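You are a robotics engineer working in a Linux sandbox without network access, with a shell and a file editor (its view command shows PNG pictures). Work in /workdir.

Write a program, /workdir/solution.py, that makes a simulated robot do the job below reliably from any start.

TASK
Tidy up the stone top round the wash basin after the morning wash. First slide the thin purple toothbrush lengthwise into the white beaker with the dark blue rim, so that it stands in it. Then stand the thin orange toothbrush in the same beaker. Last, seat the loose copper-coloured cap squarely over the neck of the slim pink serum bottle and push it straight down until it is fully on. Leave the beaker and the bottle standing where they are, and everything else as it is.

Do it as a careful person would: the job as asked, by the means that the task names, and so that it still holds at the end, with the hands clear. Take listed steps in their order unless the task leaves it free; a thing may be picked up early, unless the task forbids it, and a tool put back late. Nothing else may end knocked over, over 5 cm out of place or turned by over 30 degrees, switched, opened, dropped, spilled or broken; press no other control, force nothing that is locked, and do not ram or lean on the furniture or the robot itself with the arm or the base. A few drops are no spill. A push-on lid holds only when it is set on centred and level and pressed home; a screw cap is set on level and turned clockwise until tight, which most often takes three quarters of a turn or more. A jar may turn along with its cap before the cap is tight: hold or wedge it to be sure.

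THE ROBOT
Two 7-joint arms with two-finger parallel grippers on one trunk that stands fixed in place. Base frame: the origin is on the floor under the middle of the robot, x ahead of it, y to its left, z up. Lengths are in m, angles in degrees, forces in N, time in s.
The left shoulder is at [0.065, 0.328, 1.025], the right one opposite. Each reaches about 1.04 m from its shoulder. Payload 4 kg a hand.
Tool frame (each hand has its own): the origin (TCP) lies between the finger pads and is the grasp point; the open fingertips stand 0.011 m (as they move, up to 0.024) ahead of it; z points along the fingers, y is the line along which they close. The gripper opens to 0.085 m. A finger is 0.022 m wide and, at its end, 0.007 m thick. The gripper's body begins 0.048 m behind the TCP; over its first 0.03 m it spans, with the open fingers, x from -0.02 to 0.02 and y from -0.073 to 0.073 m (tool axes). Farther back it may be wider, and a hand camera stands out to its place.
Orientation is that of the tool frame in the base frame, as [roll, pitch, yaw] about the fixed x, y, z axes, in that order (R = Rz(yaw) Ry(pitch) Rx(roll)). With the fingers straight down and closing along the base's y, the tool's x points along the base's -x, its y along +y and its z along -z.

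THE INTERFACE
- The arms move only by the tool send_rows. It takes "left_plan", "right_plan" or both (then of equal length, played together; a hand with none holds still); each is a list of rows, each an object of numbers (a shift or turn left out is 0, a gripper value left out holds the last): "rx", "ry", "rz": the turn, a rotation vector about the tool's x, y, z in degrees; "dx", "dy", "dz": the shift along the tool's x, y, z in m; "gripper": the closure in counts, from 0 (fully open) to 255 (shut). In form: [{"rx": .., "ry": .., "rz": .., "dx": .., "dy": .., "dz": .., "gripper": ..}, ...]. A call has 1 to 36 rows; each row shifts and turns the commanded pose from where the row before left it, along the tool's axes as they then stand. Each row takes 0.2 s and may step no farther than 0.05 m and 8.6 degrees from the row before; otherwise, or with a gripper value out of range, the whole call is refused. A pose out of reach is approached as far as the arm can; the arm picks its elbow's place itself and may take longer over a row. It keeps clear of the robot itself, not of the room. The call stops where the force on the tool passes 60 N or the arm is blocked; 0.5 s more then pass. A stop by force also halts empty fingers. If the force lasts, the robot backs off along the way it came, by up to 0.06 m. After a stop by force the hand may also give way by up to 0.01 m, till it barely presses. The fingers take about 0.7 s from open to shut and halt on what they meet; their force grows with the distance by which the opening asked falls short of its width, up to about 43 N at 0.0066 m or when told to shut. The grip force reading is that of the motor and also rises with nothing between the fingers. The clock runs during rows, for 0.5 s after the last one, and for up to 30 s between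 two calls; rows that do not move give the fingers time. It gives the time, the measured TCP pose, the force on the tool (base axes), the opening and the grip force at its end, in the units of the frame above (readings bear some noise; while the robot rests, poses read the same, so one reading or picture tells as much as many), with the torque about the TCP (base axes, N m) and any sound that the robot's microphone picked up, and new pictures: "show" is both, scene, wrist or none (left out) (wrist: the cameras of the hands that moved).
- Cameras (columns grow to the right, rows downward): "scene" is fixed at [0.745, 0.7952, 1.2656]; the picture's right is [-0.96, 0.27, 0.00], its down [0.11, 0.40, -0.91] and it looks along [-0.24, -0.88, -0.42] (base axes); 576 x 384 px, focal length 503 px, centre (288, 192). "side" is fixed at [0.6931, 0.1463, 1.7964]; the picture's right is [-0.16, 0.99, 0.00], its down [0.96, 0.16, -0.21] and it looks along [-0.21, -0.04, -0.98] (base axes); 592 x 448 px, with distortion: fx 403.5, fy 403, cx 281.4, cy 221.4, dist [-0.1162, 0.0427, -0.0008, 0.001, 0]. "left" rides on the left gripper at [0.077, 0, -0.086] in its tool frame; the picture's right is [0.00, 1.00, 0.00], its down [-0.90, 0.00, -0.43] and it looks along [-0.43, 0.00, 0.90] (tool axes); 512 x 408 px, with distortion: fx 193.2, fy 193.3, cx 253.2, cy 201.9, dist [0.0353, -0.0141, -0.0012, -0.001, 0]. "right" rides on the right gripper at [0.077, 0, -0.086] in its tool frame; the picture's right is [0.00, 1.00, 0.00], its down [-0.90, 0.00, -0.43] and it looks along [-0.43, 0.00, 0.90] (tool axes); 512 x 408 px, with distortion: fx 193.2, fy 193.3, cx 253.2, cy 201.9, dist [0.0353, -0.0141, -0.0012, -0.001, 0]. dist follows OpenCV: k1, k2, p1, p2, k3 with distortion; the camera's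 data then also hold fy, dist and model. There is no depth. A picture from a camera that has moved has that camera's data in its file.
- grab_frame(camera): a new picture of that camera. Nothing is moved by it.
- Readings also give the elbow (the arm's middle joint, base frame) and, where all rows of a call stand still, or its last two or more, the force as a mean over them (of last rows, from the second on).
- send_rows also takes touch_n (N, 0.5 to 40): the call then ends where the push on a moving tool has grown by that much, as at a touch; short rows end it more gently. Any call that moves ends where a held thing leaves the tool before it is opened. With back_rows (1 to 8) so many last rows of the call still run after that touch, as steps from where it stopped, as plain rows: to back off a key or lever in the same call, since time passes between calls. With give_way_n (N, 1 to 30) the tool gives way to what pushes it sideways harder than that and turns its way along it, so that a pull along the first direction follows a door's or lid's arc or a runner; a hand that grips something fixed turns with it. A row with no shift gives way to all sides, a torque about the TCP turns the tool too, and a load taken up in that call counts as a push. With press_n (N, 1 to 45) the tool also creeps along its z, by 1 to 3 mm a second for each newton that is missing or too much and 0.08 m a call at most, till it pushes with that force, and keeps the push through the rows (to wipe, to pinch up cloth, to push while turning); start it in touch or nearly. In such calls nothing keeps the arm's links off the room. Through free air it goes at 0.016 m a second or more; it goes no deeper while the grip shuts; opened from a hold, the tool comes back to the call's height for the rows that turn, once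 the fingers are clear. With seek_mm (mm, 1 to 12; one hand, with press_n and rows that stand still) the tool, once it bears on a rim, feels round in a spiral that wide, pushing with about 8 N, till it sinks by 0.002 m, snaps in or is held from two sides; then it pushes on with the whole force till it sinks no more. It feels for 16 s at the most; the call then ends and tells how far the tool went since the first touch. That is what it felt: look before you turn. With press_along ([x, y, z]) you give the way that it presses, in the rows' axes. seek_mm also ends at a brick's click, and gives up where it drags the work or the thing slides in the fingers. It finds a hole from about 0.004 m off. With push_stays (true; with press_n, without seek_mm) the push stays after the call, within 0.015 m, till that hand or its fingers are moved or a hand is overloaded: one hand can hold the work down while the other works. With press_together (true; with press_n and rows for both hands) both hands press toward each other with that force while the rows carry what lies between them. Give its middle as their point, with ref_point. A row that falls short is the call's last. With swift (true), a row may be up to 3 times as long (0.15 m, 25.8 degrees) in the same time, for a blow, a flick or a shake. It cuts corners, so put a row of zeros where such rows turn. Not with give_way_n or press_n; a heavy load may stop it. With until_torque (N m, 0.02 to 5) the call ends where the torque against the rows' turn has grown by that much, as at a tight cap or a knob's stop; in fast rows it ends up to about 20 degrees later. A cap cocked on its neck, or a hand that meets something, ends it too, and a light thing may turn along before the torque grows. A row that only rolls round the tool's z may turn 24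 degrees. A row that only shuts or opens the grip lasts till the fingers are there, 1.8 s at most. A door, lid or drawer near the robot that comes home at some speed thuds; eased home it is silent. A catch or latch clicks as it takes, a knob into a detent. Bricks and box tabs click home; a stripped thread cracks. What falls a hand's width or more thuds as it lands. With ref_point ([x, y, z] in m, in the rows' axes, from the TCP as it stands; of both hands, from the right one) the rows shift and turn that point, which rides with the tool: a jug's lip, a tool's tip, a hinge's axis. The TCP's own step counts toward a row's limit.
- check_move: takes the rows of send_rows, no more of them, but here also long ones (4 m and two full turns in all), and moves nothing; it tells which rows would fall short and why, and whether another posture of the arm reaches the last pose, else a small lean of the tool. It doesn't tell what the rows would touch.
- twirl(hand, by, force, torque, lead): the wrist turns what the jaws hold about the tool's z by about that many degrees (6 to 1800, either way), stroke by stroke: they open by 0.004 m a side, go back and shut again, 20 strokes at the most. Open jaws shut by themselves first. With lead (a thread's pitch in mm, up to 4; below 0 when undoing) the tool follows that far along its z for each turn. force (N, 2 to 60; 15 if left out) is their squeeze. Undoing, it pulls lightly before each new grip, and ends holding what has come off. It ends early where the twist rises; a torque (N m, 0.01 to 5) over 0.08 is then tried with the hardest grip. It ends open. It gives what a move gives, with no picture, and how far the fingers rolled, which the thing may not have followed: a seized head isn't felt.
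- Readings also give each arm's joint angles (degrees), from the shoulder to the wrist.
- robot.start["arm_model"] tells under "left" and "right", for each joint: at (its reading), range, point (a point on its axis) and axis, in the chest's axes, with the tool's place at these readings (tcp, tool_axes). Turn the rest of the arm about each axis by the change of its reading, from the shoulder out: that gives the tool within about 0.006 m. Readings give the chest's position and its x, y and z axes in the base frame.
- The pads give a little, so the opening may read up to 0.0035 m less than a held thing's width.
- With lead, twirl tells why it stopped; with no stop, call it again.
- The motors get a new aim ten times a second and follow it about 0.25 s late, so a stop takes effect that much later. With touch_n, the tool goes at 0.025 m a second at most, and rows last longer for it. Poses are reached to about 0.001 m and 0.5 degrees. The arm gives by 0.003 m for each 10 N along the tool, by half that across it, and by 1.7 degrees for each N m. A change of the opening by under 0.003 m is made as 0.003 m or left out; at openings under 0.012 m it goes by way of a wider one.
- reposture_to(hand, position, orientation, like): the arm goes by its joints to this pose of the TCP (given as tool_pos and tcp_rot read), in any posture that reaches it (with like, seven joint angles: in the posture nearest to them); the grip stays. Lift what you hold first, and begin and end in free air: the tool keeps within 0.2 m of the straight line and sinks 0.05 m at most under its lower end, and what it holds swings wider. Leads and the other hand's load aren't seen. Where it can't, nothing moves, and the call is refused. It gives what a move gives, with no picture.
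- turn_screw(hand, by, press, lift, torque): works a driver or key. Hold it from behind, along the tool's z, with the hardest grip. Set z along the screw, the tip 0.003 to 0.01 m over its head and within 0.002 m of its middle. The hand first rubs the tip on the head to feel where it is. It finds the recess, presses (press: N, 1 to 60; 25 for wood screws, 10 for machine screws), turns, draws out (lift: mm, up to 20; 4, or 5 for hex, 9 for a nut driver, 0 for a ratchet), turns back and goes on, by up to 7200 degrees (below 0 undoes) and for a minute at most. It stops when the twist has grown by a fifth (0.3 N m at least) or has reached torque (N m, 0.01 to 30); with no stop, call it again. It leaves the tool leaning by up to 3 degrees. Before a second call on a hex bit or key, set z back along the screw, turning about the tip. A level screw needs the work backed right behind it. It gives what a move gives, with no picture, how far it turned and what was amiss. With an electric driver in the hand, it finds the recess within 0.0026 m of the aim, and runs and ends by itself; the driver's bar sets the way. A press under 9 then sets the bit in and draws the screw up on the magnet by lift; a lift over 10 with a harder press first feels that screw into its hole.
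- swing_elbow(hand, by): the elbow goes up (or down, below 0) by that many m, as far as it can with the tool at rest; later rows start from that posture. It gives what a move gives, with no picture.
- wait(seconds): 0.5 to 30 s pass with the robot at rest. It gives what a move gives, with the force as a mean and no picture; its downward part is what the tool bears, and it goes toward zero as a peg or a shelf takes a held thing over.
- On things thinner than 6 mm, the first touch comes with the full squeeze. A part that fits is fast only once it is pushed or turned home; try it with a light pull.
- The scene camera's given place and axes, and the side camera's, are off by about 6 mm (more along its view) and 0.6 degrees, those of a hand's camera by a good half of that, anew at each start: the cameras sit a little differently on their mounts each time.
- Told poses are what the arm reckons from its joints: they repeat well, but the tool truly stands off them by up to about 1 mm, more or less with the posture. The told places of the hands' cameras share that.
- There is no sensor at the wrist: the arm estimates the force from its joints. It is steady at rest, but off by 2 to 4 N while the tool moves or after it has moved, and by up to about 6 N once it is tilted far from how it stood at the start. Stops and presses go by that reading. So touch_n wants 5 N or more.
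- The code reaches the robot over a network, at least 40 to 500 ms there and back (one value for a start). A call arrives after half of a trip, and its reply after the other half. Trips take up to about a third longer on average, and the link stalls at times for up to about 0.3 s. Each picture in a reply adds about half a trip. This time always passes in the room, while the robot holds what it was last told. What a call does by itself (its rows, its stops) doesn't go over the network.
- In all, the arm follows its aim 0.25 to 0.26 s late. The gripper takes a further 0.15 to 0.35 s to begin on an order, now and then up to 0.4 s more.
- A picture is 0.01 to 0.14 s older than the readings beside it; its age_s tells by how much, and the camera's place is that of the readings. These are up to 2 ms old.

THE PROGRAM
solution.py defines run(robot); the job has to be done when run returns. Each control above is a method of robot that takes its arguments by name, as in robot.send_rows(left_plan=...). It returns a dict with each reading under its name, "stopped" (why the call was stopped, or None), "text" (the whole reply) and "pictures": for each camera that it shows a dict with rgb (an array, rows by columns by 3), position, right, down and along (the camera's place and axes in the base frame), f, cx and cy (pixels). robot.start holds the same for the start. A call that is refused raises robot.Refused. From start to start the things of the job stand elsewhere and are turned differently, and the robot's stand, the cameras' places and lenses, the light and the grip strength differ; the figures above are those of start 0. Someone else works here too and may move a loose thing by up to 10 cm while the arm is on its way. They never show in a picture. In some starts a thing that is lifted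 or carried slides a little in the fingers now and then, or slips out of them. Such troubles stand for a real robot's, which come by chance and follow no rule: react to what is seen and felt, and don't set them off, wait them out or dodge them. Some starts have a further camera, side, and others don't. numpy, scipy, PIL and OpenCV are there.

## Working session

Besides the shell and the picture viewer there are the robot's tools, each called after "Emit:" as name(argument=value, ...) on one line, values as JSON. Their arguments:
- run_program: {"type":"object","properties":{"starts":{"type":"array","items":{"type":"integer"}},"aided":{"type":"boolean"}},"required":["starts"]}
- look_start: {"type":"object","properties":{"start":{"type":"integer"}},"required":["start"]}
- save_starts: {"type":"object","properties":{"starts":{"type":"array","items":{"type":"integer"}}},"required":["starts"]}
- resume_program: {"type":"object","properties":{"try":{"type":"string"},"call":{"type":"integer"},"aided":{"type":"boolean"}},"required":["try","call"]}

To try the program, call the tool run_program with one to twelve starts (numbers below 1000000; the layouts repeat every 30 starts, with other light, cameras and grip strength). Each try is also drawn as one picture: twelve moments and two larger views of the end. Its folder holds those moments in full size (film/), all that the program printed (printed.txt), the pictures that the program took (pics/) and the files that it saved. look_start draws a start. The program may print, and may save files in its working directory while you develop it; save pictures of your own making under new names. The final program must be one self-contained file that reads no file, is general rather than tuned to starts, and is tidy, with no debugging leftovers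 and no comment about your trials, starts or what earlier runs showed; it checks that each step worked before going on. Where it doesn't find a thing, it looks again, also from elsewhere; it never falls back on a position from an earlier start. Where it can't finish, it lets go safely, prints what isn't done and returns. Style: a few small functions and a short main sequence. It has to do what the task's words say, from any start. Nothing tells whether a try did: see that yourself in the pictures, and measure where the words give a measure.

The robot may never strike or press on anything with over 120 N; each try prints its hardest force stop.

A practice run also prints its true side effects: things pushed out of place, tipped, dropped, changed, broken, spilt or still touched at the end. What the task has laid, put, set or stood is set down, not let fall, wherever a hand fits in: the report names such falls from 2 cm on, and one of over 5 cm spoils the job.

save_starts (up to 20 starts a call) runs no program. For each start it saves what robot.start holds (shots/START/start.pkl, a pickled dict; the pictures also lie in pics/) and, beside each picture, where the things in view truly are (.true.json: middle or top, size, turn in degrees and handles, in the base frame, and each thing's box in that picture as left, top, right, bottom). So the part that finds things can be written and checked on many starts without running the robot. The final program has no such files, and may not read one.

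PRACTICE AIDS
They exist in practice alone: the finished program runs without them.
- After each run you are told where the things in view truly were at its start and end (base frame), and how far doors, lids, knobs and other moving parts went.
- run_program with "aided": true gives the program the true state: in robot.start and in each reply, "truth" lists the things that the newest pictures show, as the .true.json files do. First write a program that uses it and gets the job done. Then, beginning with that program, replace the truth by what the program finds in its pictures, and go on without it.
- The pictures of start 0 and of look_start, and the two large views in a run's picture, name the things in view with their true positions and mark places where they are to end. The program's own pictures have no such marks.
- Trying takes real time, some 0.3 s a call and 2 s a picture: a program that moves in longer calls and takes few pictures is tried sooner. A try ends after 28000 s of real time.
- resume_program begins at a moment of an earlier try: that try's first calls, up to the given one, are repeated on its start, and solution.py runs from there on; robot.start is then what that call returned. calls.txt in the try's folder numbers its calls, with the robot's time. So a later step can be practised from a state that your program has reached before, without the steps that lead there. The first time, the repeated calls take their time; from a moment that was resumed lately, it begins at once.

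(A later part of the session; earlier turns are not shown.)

```bash
cd /workdir && cat src/a_base.py src/b_see.py
```

```text
"""Stand two toothbrushes in the beaker, then push the cap onto the serum bottle.

A pose is a 4x4 matrix in the base frame; most helpers also take stacks of them.
A brush's frame starts at its tail, with x towards its head.
"""
from itertools import product

import cv2
import numpy as np
from scipy.interpolate import interp1d
from scipy.ndimage import map_coordinates
from scipy.spatial.transform import Rotation, Slerp

# Sizes of the things, in m.
COUNTER, BASIN_DEPTH = 0.804, 0.158
BRUSH_LENGTH, HANDLE_LENGTH, HANDLE_RADIUS = 0.18, 0.153, 0.0055
BEAKER_RADIUS, BEAKER_HEIGHT, BEAKER_FLOOR = 0.049, 0.105, 0.004
BOTTLE_RADIUS, BOTTLE_HEIGHT, SHOULDER_HEIGHT = 0.022, 0.135, 0.105
CAP_RADIUS, CAP_HEIGHT = 0.022, 0.055
ROUND = {"beaker": (BEAKER_RADIUS, BEAKER_HEIGHT), "bottle": (BOTTLE_RADIUS, BOTTLE_HEIGHT), "cap": (CAP_RADIUS, CAP_HEIGHT)}
BRUSHES = ("purple", "orange")
TOP_POST = (0, 0, 9, COUNTER + 0.02)  # the whole top with what lies on it, as a post (x, y, radius, top)

# The robot.
SIDES = {"left": 1, "right": -1}
UPPER_ARM, FOREARM, HAND = 0.4208, 0.3144, 0.3095
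FINGERTIP = 0.024
UP = np.array([0.0, 0.0, 1.0])
HOVER, HIGH = 0.07 * UP, COUNTER + 0.33


class Setback(Exception):
    """A step did not work out and may be tried again."""


# ---------------------------------------------------------------- geometry

def norm(v):
    return np.linalg.norm(v, axis=-1)


def unit(v):
    return v / norm(v)[..., None]


def heading(degrees):
    a = np.radians(degrees)
    return np.stack([np.cos(a), np.sin(a), 0 * a], -1)


def bearing(v):
    return np.degrees(np.arctan2(v[..., 1], v[..., 0]))


def at_height(point, z):
    return np.asarray(point)[..., :3] * [1, 1, 0] + UP * z


def pose(position=(0, 0, 0), axes="z", angles=0):
    """Pose from a position and Euler angles in degrees; both may be stacks."""
    return join(position, Rotation.from_euler(axes, angles, degrees=True).as_matrix())


def join(position, rotation):
    position = np.asarray(position, float)
    T = np.zeros(np.broadcast_shapes(position.shape[:-1], rotation.shape[:-2]) + (4, 4))
    T[..., :3, :3], T[..., :3, 3], T[..., 3, 3] = rotation, position, 1
    return T


def origin(T):
    return T[..., :3, 3]


def shifted(T, by):
    return join(origin(T) + by, T[..., :3, :3])


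def apply(T, points):
    return np.asarray(points) @ np.swapaxes(T[..., :3, :3], -1, -2) + origin(T)[..., None, :]


def gap(A, B):
    """Distance and angle between two poses."""
    turn = Rotation.from_matrix(A[:3, :3].T @ B[:3, :3])
    return norm(origin(A) - origin(B)), np.degrees(turn.magnitude())


def pointing(position, yaw, tilt):
    """Tool pose with the camera towards yaw and the fingers tilted that way from straight down."""
    yaw, tilt = np.broadcast_arrays(yaw, tilt)
    return pose(position, "ZYX", np.stack([yaw, -tilt, 0 * yaw + 180], -1))


def brush_pose(tail, axis):
    axis = unit(axis)
    return pose(tail, "ZY", np.stack([bearing(axis), -np.degrees(np.arcsin(axis[..., 2]))], -1))


def along_brush(brush, distances):
    return apply(brush, np.outer(distances, [1, 0, 0]))


def excess(value, limit):
    return np.maximum(value - limit, 0)


# ---------------------------------------------------------------- reach and clearance

def shoulder(side):
    return np.array([0.06, 0.33 * SIDES[side], 1.025])


def posture(side, T):
    """Joint angles with the elbow up, and the distance from shoulder to wrist."""
    wrist = origin(T) - HAND * T[..., :3, 2] - shoulder(side)
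    span = norm(wrist)
    bend = np.arccos(np.clip((span**2 - UPPER_ARM**2 - FOREARM**2) / (2 * UPPER_ARM * FOREARM), -1, 1))
    lean = np.arccos(wrist[..., 2] / span) - np.arctan2(FOREARM * np.sin(bend), UPPER_ARM + FOREARM * np.cos(bend))
    swing = np.radians(bearing(wrist))
    forearm = Rotation.from_euler("ZY", np.stack([swing, lean + bend], -1).reshape(-1, 2)).as_matrix()
    M = np.swapaxes(forearm.reshape(span.shape + (3, 3)), -1, -2) @ T[..., :3, :3]
    roll = np.arctan2(M[..., 1, 2], M[..., 0, 2])
    flex = np.arccos(np.clip(M[..., 2, 2], -1, 1))
    spin = np.arctan2(-M[..., 2, 1], M[..., 2, 0])
    flip = np.abs(roll) > np.radians(100)
    roll, spin = (a - flip * np.sign(a) * np.pi for a in (roll, spin))
    s = -SIDES[side]
    joints = [s * swing, lean, 0 * lean, bend, -s * roll, np.where(flip, -flex, flex), -s * spin]
    return np.degrees(np.stack(joints, -1)), span


def strain(side, T):
    """Cost of a pose for the arm: near 0 when easy, 10 or more when out of reach."""
    q, span = posture(side, T)
    flex, spin = np.abs(q[..., 5]), np.abs(q[..., 6])
    soft = ((excess(span, 0.67) / 0.03) ** 2 + excess(0.36, span) / 0.05 + excess(20, flex) / 20 + excess(flex, 100) / 20
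            + excess(spin, 125) / 25 + np.abs(q[..., 4]) / 200 + excess(-q[..., 1], 5) / 15)
    return soft + 10 * ((span > 0.715) | (span < 0.28) | (flex > 112) | (spin > 160))


def hand_spheres(opening):
    """Spheres (x, y, z, radius) in the tool frame that cover the hand and its camera."""
    w = opening / 2
    half = [(x, w + 0.004, z, 0.006) for x in (-0.006, 0.006) for z in (0.012, -0.002)]
    half += [(0, w + 0.012, -0.02, 0.014), (0, 0.036 + 0.4 * w, -0.05, 0.016), (0, 0.04 + 0.3 * w, -0.072, 0.017),
             (0.006, 0.012 + 0.4 * w, -0.05, 0.015), (-0.006, 0.012 + 0.4 * w, -0.05, 0.015), (0.048, 0.024, -0.175, 0.028)]
    middle = [(0, 0, -0.095, 0.04), (-0.042, 0, -0.103, 0.025), (0.055, 0, -0.11, 0.015), (0.084, 0, -0.1, 0.024)]
    middle += [(0, 0, -z, 0.048) for z in (0.14, 0.19, 0.25, 0.31)]
    return np.array(half + [(x, -y, z, r) for x, y, z, r in half] + middle)


def clearance(T, spheres, posts):
    """Least distance of the spheres from upright posts (x, y, radius, top)."""
    centres = apply(T, spheres[:, :3])
    least = np.full(T.shape[:-2], 1.0)
    for x, y, radius, top in posts:
        aside = norm(centres[..., :2] - (x, y)) - radius
        above = centres[..., 2] - top
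        apart = np.hypot(excess(aside, 0), excess(above, 0)) + np.minimum(np.maximum(aside, above), 0)
        least = np.minimum(least, (apart - spheres[:, 3]).min(-1))
    return least


def crowding(distance):
    """Cost of passing something at this distance: 10 or more for a touch."""
    return (excess(0.025, distance) / 0.012) ** 2 + 10 * (distance < 0.002)


def reachable(side, T):
    """The poses themselves, or else with the fingers tilted outwards just so far that the arm gets there."""
    across = unit(np.cross(origin(T) - shoulder(side), UP))
    for _ in range(70):
        far = posture(side, T)[1] > 0.715
        T = join(origin(T), Rotation.from_rotvec(across * far[..., None], degrees=True).as_matrix() @ T[..., :3, :3])
    return T


def in_plane(side, place, backwards):
    """A pose high above a place, with the wrist bent down or backwards in the plane of the arm."""
    return reachable(side, pointing(at_height(place, max(place[2], HIGH)), bearing(place - shoulder(side)), 85 * backwards))


def tilting(direction):
    """The shortest turn from straight down to this direction."""
    axis = np.cross(-UP, direction)
    angle = np.arctan2(norm(axis), -direction[..., 2])
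    return Rotation.from_rotvec(axis * (angle / np.maximum(norm(axis), 1e-9))[..., None]).as_matrix()


def winding(side, T, joint7):
    """The tool's yaw, in the turn that goes with this angle of the last joint."""
    yaw = bearing(tilting(T[:3, 2]).T @ T[:3, 0])
    about = bearing(origin(T) - shoulder(side)) - SIDES[side] * joint7
    return about + (yaw - about + 180) % 360 - 180


def route(side, start, joint7, goal, spheres, posts):
    """Poses along the way to a goal, no higher than it takes to pass well over the posts."""
    share = np.linspace(0, 1, 60)[:, None]
    yaw = np.linspace(winding(side, start, joint7), winding(side, goal, posture(side, goal)[0][6]), len(share))
    turns = tilting(unit(start[:3, 2] * (1 - share) + goal[:3, 2] * share)) @ pointing((0, 0, 0), yaw, 0)[:, :3, :3]
    T = join(origin(start) * (1 - share) + origin(goal) * share, turns)
    centres = apply(T, spheres[:, :3])
    lift = np.zeros(len(T))
    for x, y, radius, top in posts + [TOP_POST]:
        near = norm(centres[..., :2] - (x, y)) < radius + spheres[:, 3] + 0.035
        lift = np.maximum(lift, (near * (top + 0.025 + spheres[:, 3] - centres[..., 2])).max(1))
    stride = norm(origin(goal) - origin(start)) + 0.002 * gap(start, goal)[1]
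    lift = (lift - stride * np.abs(share - share.T)).max(1)
    return [*reachable(side, shifted(T, lift[:, None] * UP)), goal]


# ---------------------------------------------------------------- pictures

def ramp(value, low, high):
    return np.clip((value - low) / (high - low), 0, 1)


def lookup(image, pixels):
    """Interpolated values of an image at (column, row) pairs; 0 outside."""
    return map_coordinates(image, pixels.reshape(-1, 2).T[::-1], order=1).reshape(pixels.shape[:-1])


class View:
    """One picture with its camera, and layers that tell what each pixel looks like."""

    def __init__(self, picture):
        self.eye = np.asarray(picture["position"], float)
        self.axes = np.array([picture[name] for name in ("right", "down", "along")], float)
        self.focal = np.array([picture["f"], picture.get("fy", picture["f"])])
        self.centre = np.array([picture["cx"], picture["cy"]])
        self.dist = np.asarray(picture.get("dist", np.zeros(5)), float)
        rgb = cv2.GaussianBlur(np.float32(picture["rgb"]) / 255, (0, 0), 0.7)
        grain = np.sqrt(np.abs(cv2.cornerMinEigenVal(np.log(rgb.mean(2) + 0.06), 3)))
        grain = cv2.medianBlur(np.uint8(np.clip(grain * 2000, 0, 255)), 9) / 2000
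        mean = cv2.blur(rgb, (7, 7))
        grey = (mean.min(2) > 0.7 * mean.max(2)) & (mean[..., 0] < 1.25 * mean[..., 2]) & (mean.mean(2) > 0.1)
        stone, white = grey & (grain > 0.021), grey & (mean.mean(2) > 0.4)
        if stone.mean() > 0.03:  # the grey stone, or else the white basin, sets white balance and brightness
            rgb *= 0.35 / np.median(mean[stone], 0)
        elif white.mean() > 0.03:
            rgb *= 0.8 / np.median(mean[white], 0)
        hue, sat, value = cv2.split(cv2.cvtColor(rgb, cv2.COLOR_RGB2HSV))

        def tint(middle, spread, least_sat, least_value):
            off = np.abs((hue - middle + 180) % 360 - 180)
            return (ramp(off, 1.3 * spread, 0.8 * spread) * ramp(sat, 0.7 * least_sat, 1.3 * least_sat)
                    * ramp(value, 0.7 * least_value, 1.3 * least_value))

        self.layers = {
            "purple": tint(272, 18, 0.22, 0.2), "orange": tint(27, 12, 0.42, 0.25),
            "pink": tint(355, 14, 0.15, 0.2),
            "light": 2 * np.log(cv2.GaussianBlur(rgb.min(2), (0, 0), 1) + 0.1),
            "copper": np.maximum(tint(22, 14, 0.28, 0.05), ramp(rgb[..., 2], 0.1, 0.05)),
            "stone": np.float32(stone) - 0.25,
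        }

    def project(self, points):
        local = (points - self.eye) @ self.axes.T
        x, y = np.moveaxis(local[..., :2] / np.maximum(local[..., 2:], 1e-3), -1, 0)
        k1, k2, p1, p2, k3 = self.dist
        r = x * x + y * y
        gain = 1 + r * (k1 + r * (k2 + r * k3))
        bent = np.stack([x * gain + 2 * p1 * x * y + p2 * (r + 2 * x * x),
                         y * gain + 2 * p2 * x * y + p1 * (r + 2 * y * y)], -1)
        return np.where((r < 3)[..., None], bent * self.focal + self.centre, -99)

    def sample(self, layer, points):
        return lookup(self.layers[layer], self.project(points))


def largest_patch(mask):
    count, labels, stats, _ = cv2.connectedComponentsWithStats(np.uint8(mask))
    return np.uint8(labels == 1 + stats[1:, cv2.CC_STAT_AREA].argmax()) if count > 1 else np.uint8(mask)


class Room:
    """What is known so far: the shape of the stone top and its basin, and where the things are."""

    CELL = 0.008
    CORNER = np.array([-0.3, -1.2, COUNTER])
    GRID = CORNER + CELL * np.moveaxis(np.mgrid[:190, :300, :1], 0, -1)[:, :, 0]

    def __init__(self, pictures):
        self.scene_eye = np.asarray(pictures["scene"]["position"])
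        self.views = [View(shot) for shot in pictures.values()]
        self.middle, self.fixtures = np.array([0.6, 0, COUNTER]), []
        self.things, self.standing = {}, set()
        self.cap_lifted = self.capped = self.snapped = False
        self.map_top()

    def map_top(self):
        """Map the speckled stone and the bowl in it; tell whether both were in view."""
        votes = sum(view.sample("stone", self.GRID) * (unit(view.eye - self.GRID)[..., 2] > 0.4) for view in self.views)
        stone = largest_patch(cv2.morphologyEx(np.uint8(votes > 0.1 * len(self.views)), cv2.MORPH_OPEN, np.ones((4, 4))))
        near = np.min([norm(self.GRID - shoulder(side)) for side in SIDES], 0) < 1.02
        if (near * stone).sum() < 200:
            return False
        self.stone, self.middle = stone, self.GRID[near & (stone > 0)].mean(0)
        border = cv2.findContours(stone, cv2.RETR_EXTERNAL, cv2.CHAIN_APPROX_NONE)[0][0]
        hull = cv2.fillConvexPoly(np.zeros_like(stone), cv2.convexHull(border), 1)
        bowl = self.GRID[largest_patch(near * self.inset(hull - stone) > 0.02) > 0, :2]
        if len(bowl) < 50:
            return False
        self.map_bowl(bowl)
        self.top = self.cells[near & (cv2.dilate(hull, np.ones((5, 5))) > 0)]
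        free = np.uint8(norm(self.GRID[..., :2]) < 0.4)
        for side, point in product(SIDES, border[:, 0].tolist()):  # all between the robot and the stone is open to the arms
            cv2.line(free, np.int32(self.index(shoulder(side))).tolist(), point, 1, 2)
        self.open = self.inset(free) - self.inset(1 - free)
        return True

    def map_bowl(self, points):
        """Sink an oval bowl into the top where these points are; its tap stands on the far side."""
        centre, (spread, axes) = points.mean(0), np.linalg.eigh(np.cov(points.T))
        outward = norm((self.GRID[..., :2] - centre) @ axes / (2 * np.sqrt(spread)))
        self.cells = self.GRID - UP * BASIN_DEPTH * excess(1, outward**2.4)[..., None] ** (1 / 2.4)
        self.fixtures = [(*(centre + 0.16 * axes[:, 0] * np.sign(axes[:, 0] @ centre)), 0.045, COUNTER + 0.12)]

    def index(self, points):
        return (points - self.CORNER)[..., 1::-1] / self.CELL

    def inset(self, mask):
        return cv2.distanceTransform(mask, cv2.DIST_L2, 3) * self.CELL

    def open_distance(self, points):
        return lookup(self.open, self.index(points))

    def floor(self, points):
        return COUNTER + lookup(self.cells[..., 2] - COUNTER, self.index(points))

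    def rest(self, points):
        """The height at which a thing rests here; none stays on the bowl's steep upper wall."""
        return np.where(self.floor(points) < COUNTER - 0.05, self.floor(points), COUNTER)

    def place(self, name):
        """The foot of a round thing, or the middle of a brush."""
        return along_brush(self.things[name], [BRUSH_LENGTH / 2 * (name in BRUSHES)])[0]

    def around(self, name, radius=0.14):
        return self.cells[norm((self.cells - self.place(name))[..., :2]) < radius]

    def posts(self, without=()):
        """The things a hand has to keep off, as upright posts (x, y, radius, top)."""
        posts = [(*self.place(name)[:2], radius, self.place(name)[2] + height) for name, (radius, height) in ROUND.items()
                 if name in self.things and name not in without]
        for colour in self.standing:
            posts += [(x, y, 0.011, z + 0.008) for x, y, z in along_brush(self.things[colour], (0.13, 0.155, 0.18))]
        return posts + self.fixtures

    def free_spots(self, colour):
        """Poses in which this brush would lie wholly on bare stone, and how far from its edges."""
        inset = self.inset(cv2.morphologyEx(self.stone, cv2.MORPH_CLOSE, np.ones((5, 5))))
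        middles = self.GRID[::4, ::4][(inset[::4, ::4] > 0.04) & (norm(self.GRID[::4, ::4, :2]) < 0.9)]
        axes = heading(np.arange(0, 360, 20))
        spots = brush_pose(middles[:, None] - axes * BRUSH_LENGTH / 2 + HANDLE_RADIUS * UP, axes).reshape(-1, 4, 4)
        shafts = along_brush(spots, np.linspace(0, BRUSH_LENGTH, 7))
        taken = [along_brush(thing, np.array([0, 0.09, 0.18]) * (name in BRUSHES))
                 for name, thing in self.things.items() if name != colour]
        apart = norm((shafts[:, :, None] - np.concatenate(taken))[..., :2]).min((1, 2))
        margin = lookup(inset, self.index(shafts)).min(1)
        free = (margin > 0.028) & (apart > 0.08)
        return spots[free], margin[free]
```

```bash
cd /workdir && cat src/b_things.py src/c_plan.py
```

```text
# ---------------------------------------------------------------- finding things

def climb(score, start, steps, reach=2, rounds=5):
    """The numbers near the start that score best, by an ever finer grid search, and their score."""
    best = np.array(start, float)
    for k in range(rounds):
        span = np.arange(-2, 3) if k else np.arange(-reach, reach + 1)
        trials = best + np.array(list(product(*(np.unique(span * step / 2**k) for step in steps))))
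        scores = score(trials)
        best = trials[scores.argmax()]
    return best, scores.max()


def find_mount(view, tool):
    """Where in the tool frame a hand's camera truly sits, by the light strips along the open fingers."""
    edges = [(0.0468 + s * 0.0027, z, s, 0) for s in (-1, 1) for z in (-0.019, -0.012, -0.005)] + [(0.0468, -0.026, 0, -1)] * 2
    y, z, dy, dz = np.array(edges + [(-y, z, -dy, dz) for y, z, dy, dz in edges]).T
    points, outward = np.c_[0 * y + 0.011, y, z], 0.0014 * np.c_[0 * y, dy, dz]

    def score(offsets):
        inside, outside = (view.sample("light", apply(tool, points + s * outward - offsets[:, None])) for s in (-1, 1))
        return np.tanh(inside - outside).mean(-1)

    offset, quality = climb(score, np.zeros(3), [0.001] * 3, reach=17)
    return apply(np.linalg.inv(tool), [view.eye])[0] + offset * (quality > 0.7)


WAYS = heading(np.arange(0, 360, 15))


def ring(view, layer, centres, radius):
    return view.sample(layer, centres[:, None] + radius * WAYS)


def outline(view, layer, tops, radius, depth):
    """By how much a layer drops, all round the outline of an upright round thing with its top at these places."""
    top = tops[:, None] + radius * WAYS
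    foot = view.eye + (top - depth * UP - view.eye) * (view.eye[2] - top[..., 2:]) / (view.eye[2] - top[..., 2:] + depth)
    edge = np.where(((top - foot) * WAYS).sum(-1, keepdims=True) > 0, top, foot)
    return view.sample(layer, edge - 0.003 * WAYS) - view.sample(layer, edge + 0.003 * WAYS)


def beaker_match(view, feet):
    """A white lip, a dark band just under it, and a white wall under that."""
    tops = feet + BEAKER_HEIGHT * UP
    outer = ((view.eye - tops) @ WAYS.T > BEAKER_RADIUS)[..., None]
    lip = ring(view, "light", tops, 0.045)
    band = ring(view, "light", tops - 0.007 * UP, np.where(outer, 0.0505, 0.0425))
    wall = ring(view, "light", tops - 0.022 * UP, np.where(outer, 0.045, 0.0415))
    edge = outline(view, "light", tops, BEAKER_RADIUS, 0.08)
    return (0.8 * np.tanh(4 * np.minimum(lip - band, edge)) + 0.3 * np.tanh(4 * (np.minimum(lip, wall) - band))).mean(-1)


def bottle_match(view, feet):
    """A pink body, and on top a pink ring round a dark hole."""
    shoulders, tops = feet + SHOULDER_HEIGHT * UP, feet + BOTTLE_HEIGHT * UP
    hole = np.tanh(ring(view, "light", tops, 0.0095) - ring(view, "light", tops, 0.0055)) * ring(view, "pink", tops, 0.0095)
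    return 0.6 * (np.tanh(outline(view, "pink", shoulders, BOTTLE_RADIUS, SHOULDER_HEIGHT)) + hole).mean(-1)


def cap_match(view, feet):
    """A copper disc, black where it mirrors the hand."""
    return np.tanh(outline(view, "copper", feet + CAP_HEIGHT * UP, CAP_RADIUS, 0.02)).mean(-1)


MATCHES = {"beaker": beaker_match, "bottle": bottle_match, "cap": cap_match}


def find_round(name, views, places):
    """The pose of a round thing that stands at one of these places, and how well it shows."""
    if not len(places):
        return None, 0
    places = (places[:, None] + Room.CELL / 4 * np.array(list(product((-1, 1), (-1, 1), [0])))).reshape(-1, 3)
    rough, candidates = np.max([MATCHES[name](view, places) for view in views], 0), []
    for _ in range(8):
        spot = places[rough.argmax()]
        rough[norm(places - spot) < 0.015] = -1
        candidates.append([climb(lambda feet: MATCHES[name](view, feet), spot, [0.003, 0.003, 0], reach=4) for view in views])
    foot, quality = max(max(candidates, key=lambda fits: sum(fit[1] ** 3 for fit in fits)), key=lambda fit: fit[1])
    return pose(foot), quality


def side_match(view, caps):
    """How well a picture shows the copper outline of a cap that lies in these poses."""
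    eye = apply(np.linalg.inv(caps), [view.eye])
    facing = np.stack([eye[..., 2] < 0, eye[..., 2] > CAP_HEIGHT])
    flanks = heading(bearing(eye) + np.degrees(np.arccos(ramp(CAP_RADIUS / norm(eye[..., :2]), 0, 1))) * np.repeat([-1, 1], 5))
    mouth, crown = CAP_RADIUS * heading(bearing(eye) + 180 * facing + np.linspace(-55, 55, 5))
    edge = np.concatenate([CAP_RADIUS * flanks + np.outer(np.tile(np.linspace(0.1, 0.9, 5), 2), CAP_HEIGHT * UP),
                           mouth, crown + CAP_HEIGHT * UP], -2)
    outward = 0.003 * np.concatenate([flanks, 0 * mouth - UP, 0 * crown + UP], -2)
    return np.tanh(view.sample("copper", apply(caps, edge - outward)) - view.sample("copper", apply(caps, edge + outward))).mean(-1)


def mouth_match(view, cap):
    """Above 0 if the cap's end at this pose's origin shows as a dark hole in a rim, below 0 if it shows shut."""
    rim, hole = (view.sample("light", apply(cap, radius * WAYS)) for radius in (0.0185, 0.011))
    facing = cap[:3, 2] @ unit(origin(cap) - view.eye)  # seen straight on, a shut end mirrors the dark hand
    return excess(facing, 0.25) * (facing < 0.95) * (np.tanh(2 * np.percentile(rim - hole, 30)) - 0.2)


def turned_over(cap):
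    return cap @ pose(CAP_HEIGHT * UP, "x", 180)


def find_fallen_cap(views, room, places):
    """The pose of a cap that stands or lies at one of these places, its mouth the way it was last, and how well it shows."""
    def fit(lying):
        def poses(numbers):
            middle = at_height(numbers, 0) + UP * (room.rest(numbers) + (CAP_RADIUS if lying else CAP_HEIGHT / 2))[..., None]
            return pose(middle, "ZY", numbers[..., [2, 2]] * [1, 0] + [0, 90 * lying]) @ pose(-CAP_HEIGHT / 2 * UP)

        def matches(numbers):
            T = poses(numbers)
            return np.stack([excess(side_match(view, T) if lying else cap_match(view, origin(T)), 0) for view in views], -1)

        starts = (at_height(places, 0)[:, None] + np.outer(range(0, 1 + 150 * lying, 30), UP)).reshape(-1, 3)
        numbers, total = max((climb(lambda numbers: norm(matches(numbers)), start, [0.004, 0.004, 8 * lying])
                              for start in starts[np.argsort(-norm(matches(starts)))[:6]]), key=lambda found: found[1])
        return total, poses(numbers), matches(numbers[None]).max()

    _, cap, quality = max(fit(False), fit(True), key=lambda found: found[0])
    return cap if cap[:3, 2] @ room.things.get("cap", cap)[:3, 2] > -0.5 else turned_over(cap), quality


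def brush_match(view, colour, brushes):
    """How well a picture shows a coloured handle and a white head in these poses."""
    distances = np.arange(-0.018, BRUSH_LENGTH, 0.004)
    points = along_brush(brushes, distances)
    sight = points - view.eye
    across = unit(np.cross(brushes[..., None, :3, 0], sight))
    flank = across * (0.008 + 2 * norm(sight) / view.focal[0])[..., None]

    def ridge(layer):
        inside = view.sample(layer, points + 0.002 * across) + view.sample(layer, points - 0.002 * across)
        return (inside - view.sample(layer, points + flank) - view.sample(layer, points - flank)) / 2

    def mean(values, start, end):
        return values[..., (distances > start) & (distances < end)].mean(-1)

    tinted, light = ridge(colour), np.tanh(ridge("light"))
    head = mean(light - 2 * excess(tinted, 0), HANDLE_LENGTH, 1) * mean(excess(tinted, 0), HANDLE_LENGTH - 0.02, HANDLE_LENGTH)
    return mean(tinted, 0, HANDLE_LENGTH) - 0.15 * mean(excess(tinted, 0), -1, 0) + 0.6 * head


def lying_poses(numbers, room):
    """Poses of a brush on the stone or in the basin, from its handle's middle (x, y) and its bearing."""
    middle, axis = at_height(numbers, 0), heading(numbers[..., 2])
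    ends = middle + np.multiply.outer([-HANDLE_LENGTH / 2, BRUSH_LENGTH - HANDLE_LENGTH / 2], axis)
    tail, head = ends + UP * (HANDLE_RADIUS + np.where(room.rest(middle) < COUNTER, room.floor(ends), COUNTER))[..., None]
    return brush_pose(tail, head - tail)


def find_lying(colour, views, room, places):
    """The pose in which a brush lies with its handle's middle at one of these places, and how well it shows."""
    seen = 0
    for view in views:
        fine = [view.sample(colour, room.cells + room.CELL / 4 * np.array([x, y, 2])) for x in (-1, 1) for y in (-1, 1)]
        seen = seen + cv2.dilate(np.max(fine, 0), np.ones((2, 2)))
    places = places[lookup(seen, room.index(places)) > 0.2]
    if not len(places):
        return None, 0
    angles = np.arange(0, 180, 6)
    line = places[:, None, None] + heading(angles)[:, None] * np.linspace(-0.07, 0.07, 12)[:, None]
    middle, left, right = (lookup(seen, room.index(line + k * heading(angles + 90)[:, None])) for k in (0, 0.028, -0.028))
    scores = np.sqrt(excess(middle, np.maximum(left, right))).sum(-1)
    place, angle = np.unravel_index(scores.argmax(), scores.shape)
    fits = [[climb(lambda numbers: brush_match(view, colour, lying_poses(numbers, room)),
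                   [*places[place, :2], angles[angle] + flip], [0.008, 0.008, 4], rounds=4)
             for view in views] for flip in (0, 180)]
    numbers, quality = max(max(fits, key=lambda way: sum(fit[1] for fit in way)), key=lambda fit: fit[1])
    return lying_poses(numbers, room), quality


def find_standing(colour, view, room):
    """Whether a brush stands in the beaker, tail at the wall and leaning on the rim; if so, note its pose."""
    def poses(angles):
        tail = 0.033 * heading(angles[..., 0] + angles[..., 1]) + 0.009 * UP
        return brush_pose(room.place("beaker") + tail, 0.035 * heading(angles[..., 0]) + BEAKER_HEIGHT * UP - tail)

    angles, quality = climb(lambda angles: brush_match(view, colour, poses(angles)), [0, 180], [4, 2.5], reach=45, rounds=3)
    if quality > 0.5:
        room.things[colour] = poses(angles)
    return quality > 0.5


def find_turn(colour, view, tool, grip):
    """By how many degrees a held brush has turned between the pads; 0 if it does not show."""
    def score(numbers):
        poses = tool @ pose(numbers * [1, 0, 0] + numbers[:, [1]] * UP) @ np.linalg.inv(turned_grip(grip, numbers[:, 2]))
        return brush_match(view, colour, poses)

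    numbers, quality = climb(score, np.zeros(3), [0.004, 0.004, 4], reach=7)
    return numbers[2] * (quality > 0.55)


def turned_grip(grip, degrees):
    """The grip after the brush has turned about the line between the pads."""
    pads = (FINGERTIP - HANDLE_RADIUS) * UP
    return grip @ pose(pads, "y", degrees) @ pose(-pads)


def locate(name, views, room, places):
    """Find a thing at one of these places and note it in the room; tell whether it was found."""
    if name in BRUSHES:
        found, quality = find_lying(name, views, room, places)
    elif name == "cap" and room.cap_lifted and not room.capped:
        found, quality = find_fallen_cap(views, room, places)
    else:
        found, quality = find_round(name, views, places[places[:, 2] > COUNTER - 0.001])
    if quality > (0.5 if name in BRUSHES else 0.38):
        room.things[name] = found
        return True
    return False


def has_moved(name, views, room):
    """Whether two pictures of one fixed camera both show a round thing well, but in different places."""
    (first, first_quality), (second, second_quality) = (find_round(name, [view], at_height(room.around(name), COUNTER)) for view in views)
    return min(first_quality, second_quality) > 0.45 and gap(first, second)[0] > 0.035


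# ---------------------------------------------------------------- planning

def brush_grips():
    """Ways to hold a lying brush, as tool poses in its frame, and the cost of each."""
    along, lean, roll, flip = np.array(list(product(
        (0.05, 0.075, 0.1, 0.122, 0.134), (-30, -15, 0, 15, 30), (-20, -10, 0, 10, 20), (0, 180)))).T
    grips = pose(axes="XYZ", angles=np.stack([roll + 180, lean, flip], -1))
    corners = apply(grips, list(product((-0.011, 0.011), (-0.012, 0.012), [FINGERTIP])))
    shift = np.outer(along, [1, 0, 0]) - at_height(grips[:, :3, 2] * (FINGERTIP - HANDLE_RADIUS), 0)
    shift[:, 2] = 0.0005 - HANDLE_RADIUS - corners[..., 2].min(-1)
    cost = (lean / 25) ** 2 + (roll / 11) ** 2 + np.abs(along - 0.11) * 10
    return shifted(grips, shift), cost, along > 0.12


GRIPS, GRIP_COST, GRIP_NEAR_HEAD = brush_grips()
BRUSH_OPENING, CAP_OPENING, CAP_GRIP_HEIGHT = 0.038, 0.066, 0.043


def table_cost(side, T, opening, room, without=()):
    """Cost of coming straight down to the poses T on the counter."""
    spheres = hand_spheres(opening)
    bulky = spheres[spheres[:, 2] < -0.04]
    centres = apply(T, bulky[:, :3])
    floor = (centres[..., 2] - bulky[:, 3] - room.floor(centres)).min(-1)
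    unseen = excess(bulky[:, 3] + 0.02, room.open_distance(centres)).max(-1)
    return (np.maximum(strain(side, T), strain(side, shifted(T, HOVER))) + crowding(floor)
            + crowding(clearance(T, spheres, room.posts(without))) + (unseen / 0.025) ** 2)


def lying_cost(side, T, room):
    """Cost of the poses T at a lying brush; the wrist keeps well off walls and what hangs on them."""
    wrist = origin(T) - HAND * T[..., :3, 2]
    return table_cost(side, T, BRUSH_OPENING, room) + (excess(0.15, room.open_distance(wrist)) / 0.035) ** 2


def standing_poses(room):
    """Ways for a brush to stand in the beaker, leaning a little, and the cost of each."""
    way, aside = np.array(list(product(range(0, 360, 15), (-0.02, 0, 0.02)))).T
    beaker = room.place("beaker")
    tails = beaker + BEAKER_FLOOR * UP - 0.013 * heading(way) + aside[:, None] * heading(way + 90)
    stands = brush_pose(tails, UP + 0.27 * heading(way))
    cost = 100 * np.abs(aside) * (not room.standing)
    cost += sum(excess(0.13, norm(beaker + 0.07 * heading(way) - room.place(name))) * 30 for name in ("bottle", "cap"))
    shaft = np.linspace(0, BRUSH_LENGTH, 40)
    for other in room.standing:
        apart = norm(along_brush(stands, shaft)[:, :, None] - along_brush(room.things[other], shaft)).min((1, 2))
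        cost += (excess(0.022, apart) / 0.003) ** 2
    return stands, cost


def withdrawn(T):
    """The tool drawn back level from a brush that it has let go."""
    return shifted(T, -0.045 * unit(at_height(T[..., :3, 2], 0) + 1e-9))


def plan_insertion(side, grips, room, earlier=None):
    """For each grip the best pose of the brush in the beaker, and its cost; an earlier choice is changed little."""
    stands, cost = standing_poses(room)
    spins = pose(axes="x", angles=np.arange(0, 360, 15))
    stands, cost = (stands[:, None] @ spins).reshape(-1, 4, 4), np.repeat(cost, len(spins))
    if earlier is not None:
        cost += norm(stands - earlier).sum(-1)
    T = stands @ grips[:, None]
    outward = unit(at_height(room.place("beaker") - shoulder(side), 0))
    face_on = np.abs(T[..., :3, 1] @ unit(room.place("beaker") + 0.2 * UP - room.scene_eye))
    cost = (cost + np.maximum(strain(side, T), strain(side, shifted(T, 0.15 * stands[:, :3, 0])))
            + 3 * excess(0.8, T[..., :3, 2] @ outward) + 10 * excess(T[..., 2, 2], -0.1) + 5 * excess(0.5, face_on)
            + 4 * excess(np.abs(T[..., 2, 1]), 0.1))
    fair = cost < np.minimum(cost.min(1, keepdims=True) + 5, 10)
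    cost[~fair] += 10
    passed = np.stack([T[fair], withdrawn(T[fair])])
    cost[fair] += crowding(0.008 + clearance(passed, hand_spheres(BRUSH_OPENING), room.posts()).min(0))
    return stands[cost.argmin(1)], cost.min(1)


def plan_brush(colour, room):
    """Choose hand and grip, and a place to lay the brush first if no hand can take it straight in."""
    plain = GRIP_NEAR_HEAD & (GRIP_COST < 2.6)
    insert = {side: np.full(len(GRIPS), 20.0) for side in SIDES}
    for side in SIDES:
        insert[side][plain] = plan_insertion(side, GRIPS[plain], room)[1]
    pick = {side: GRIP_COST + lying_cost(side, room.things[colour] @ GRIPS, room) for side in SIDES}
    options = [((pick[side] + insert[side]).min(), side, GRIPS[(pick[side] + insert[side]).argmin()], None) for side in SIDES]
    if min(option[0] for option in options) > 3:
        options += relay_options(colour, pick, insert, room)
    return cheapest(options)


def relay_options(colour, pick, insert, room):
    """Each hand's best way to lay the brush on free stone, from where it can go straight in."""
    spots, margin = room.free_spots(colour)
    if not len(spots):
        return []
    plain = GRIP_NEAR_HEAD & (GRIP_COST < 0.7)
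    onward = np.min([(GRIP_COST[plain] + insert[side][plain] + lying_cost(
        side, spots[:, None] @ GRIPS[plain], room)).min(1) for side in SIDES], 0)
    onward += 2 * norm(origin(spots) - origin(room.things[colour])) + 20 * excess(0.06, margin)
    best = np.argsort(onward)[:60]
    options = []
    for side in SIDES:
        grips = np.argsort(pick[side])[:12]
        cost = pick[side][grips] + onward[best, None] + lying_cost(side, spots[best, None] @ GRIPS[grips], room)
        spot, grip = np.unravel_index(cost.argmin(), cost.shape)
        options.append((cost.min() + 2, side, GRIPS[grips[grip]], spots[best[spot]]))
    return options


def seat_options(side, tilt, room):
    """Costs and tool poses, all round the bottle, that hold the cap on it at this tilt."""
    T = pointing(room.place("bottle") + (SHOULDER_HEIGHT + CAP_GRIP_HEIGHT) * UP, np.arange(0, 360, 10), tilt)
    reach = np.maximum(strain(side, T), strain(side, shifted(T, 0.05 * UP)))
    return list(zip(reach + crowding(clearance(T, hand_spheres(CAP_OPENING), room.posts(without=("bottle", "cap")))), T))


def plan_cap(name, room):
    """Choose the hand and its grip on the cap, whose tilt has to serve at the bottle too."""
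    if room.things[name][2, 2] < 0.5 or room.place(name)[2] < COUNTER - 0.03:
        return plan_righting(room)
    options = []
    for side, tilt in product(SIDES, range(-20, 66, 5)):
        grips = pointing(CAP_GRIP_HEIGHT * UP, np.arange(0, 360, 10), tilt)
        cost = table_cost(side, room.things[name] @ grips, CAP_OPENING, room, without=[name])
        total = cost.min() + min(seat[0] for seat in seat_options(side, tilt, room)) + ((tilt - 10) / 40) ** 2
        options.append((total, side, grips[cost.argmin()], None))
    return cheapest(options)


def plan_righting(room):
    """Choose hand and grip for a fallen cap, and a place to stand it up, or else to lay it with its mouth away from the robot."""
    cap, (spots, margin) = room.things["cap"], room.free_spots("cap")
    places = np.unique(np.round(along_brush(spots[margin > 0.04], [BRUSH_LENGTH / 2])[:, 0], 3), axis=0)
    places = at_height(places[np.argsort(norm(places - room.place("bottle")))[:24]], COUNTER + CAP_HEIGHT / 2)
    yaw, tilt = np.array(list(product(range(0, 360, 15), range(-180, 180, 15)))).T
    way, turn = np.array(list(product(range(0, 360, 15), (0, 90, -90)))).T
    grips = pointing(CAP_HEIGHT / 2 * UP + 0.005 * cap[2, :3], yaw, tilt)
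    options = []
    for side in SIDES:
        pick = table_cost(side, cap @ grips, CAP_OPENING, room, ["cap"]) + 100 * np.abs(grips[:, :3, 1] @ cap[2, :3])
        for k in np.argsort(pick)[:12]:
            T = pointing(places[:, None], way, tilt[k] + turn)
            cost = (table_cost(side, T, CAP_OPENING, room, ["cap"]) + 7 * (turn != 0)
                    - 3 * np.sign(turn) * (heading(way) @ heading(bearing(room.middle))))
            options.append((pick[k] + cost.min(), side, grips[k], T.reshape(-1, 4, 4)[cost.argmin()] @ np.linalg.inv(grips[k])))
    return cheapest(options)


def cheapest(options):
    cost, *plan = min(options, key=lambda option: option[0])
    if cost > 16:
        raise Setback("no hand gets there")
    return plan
```

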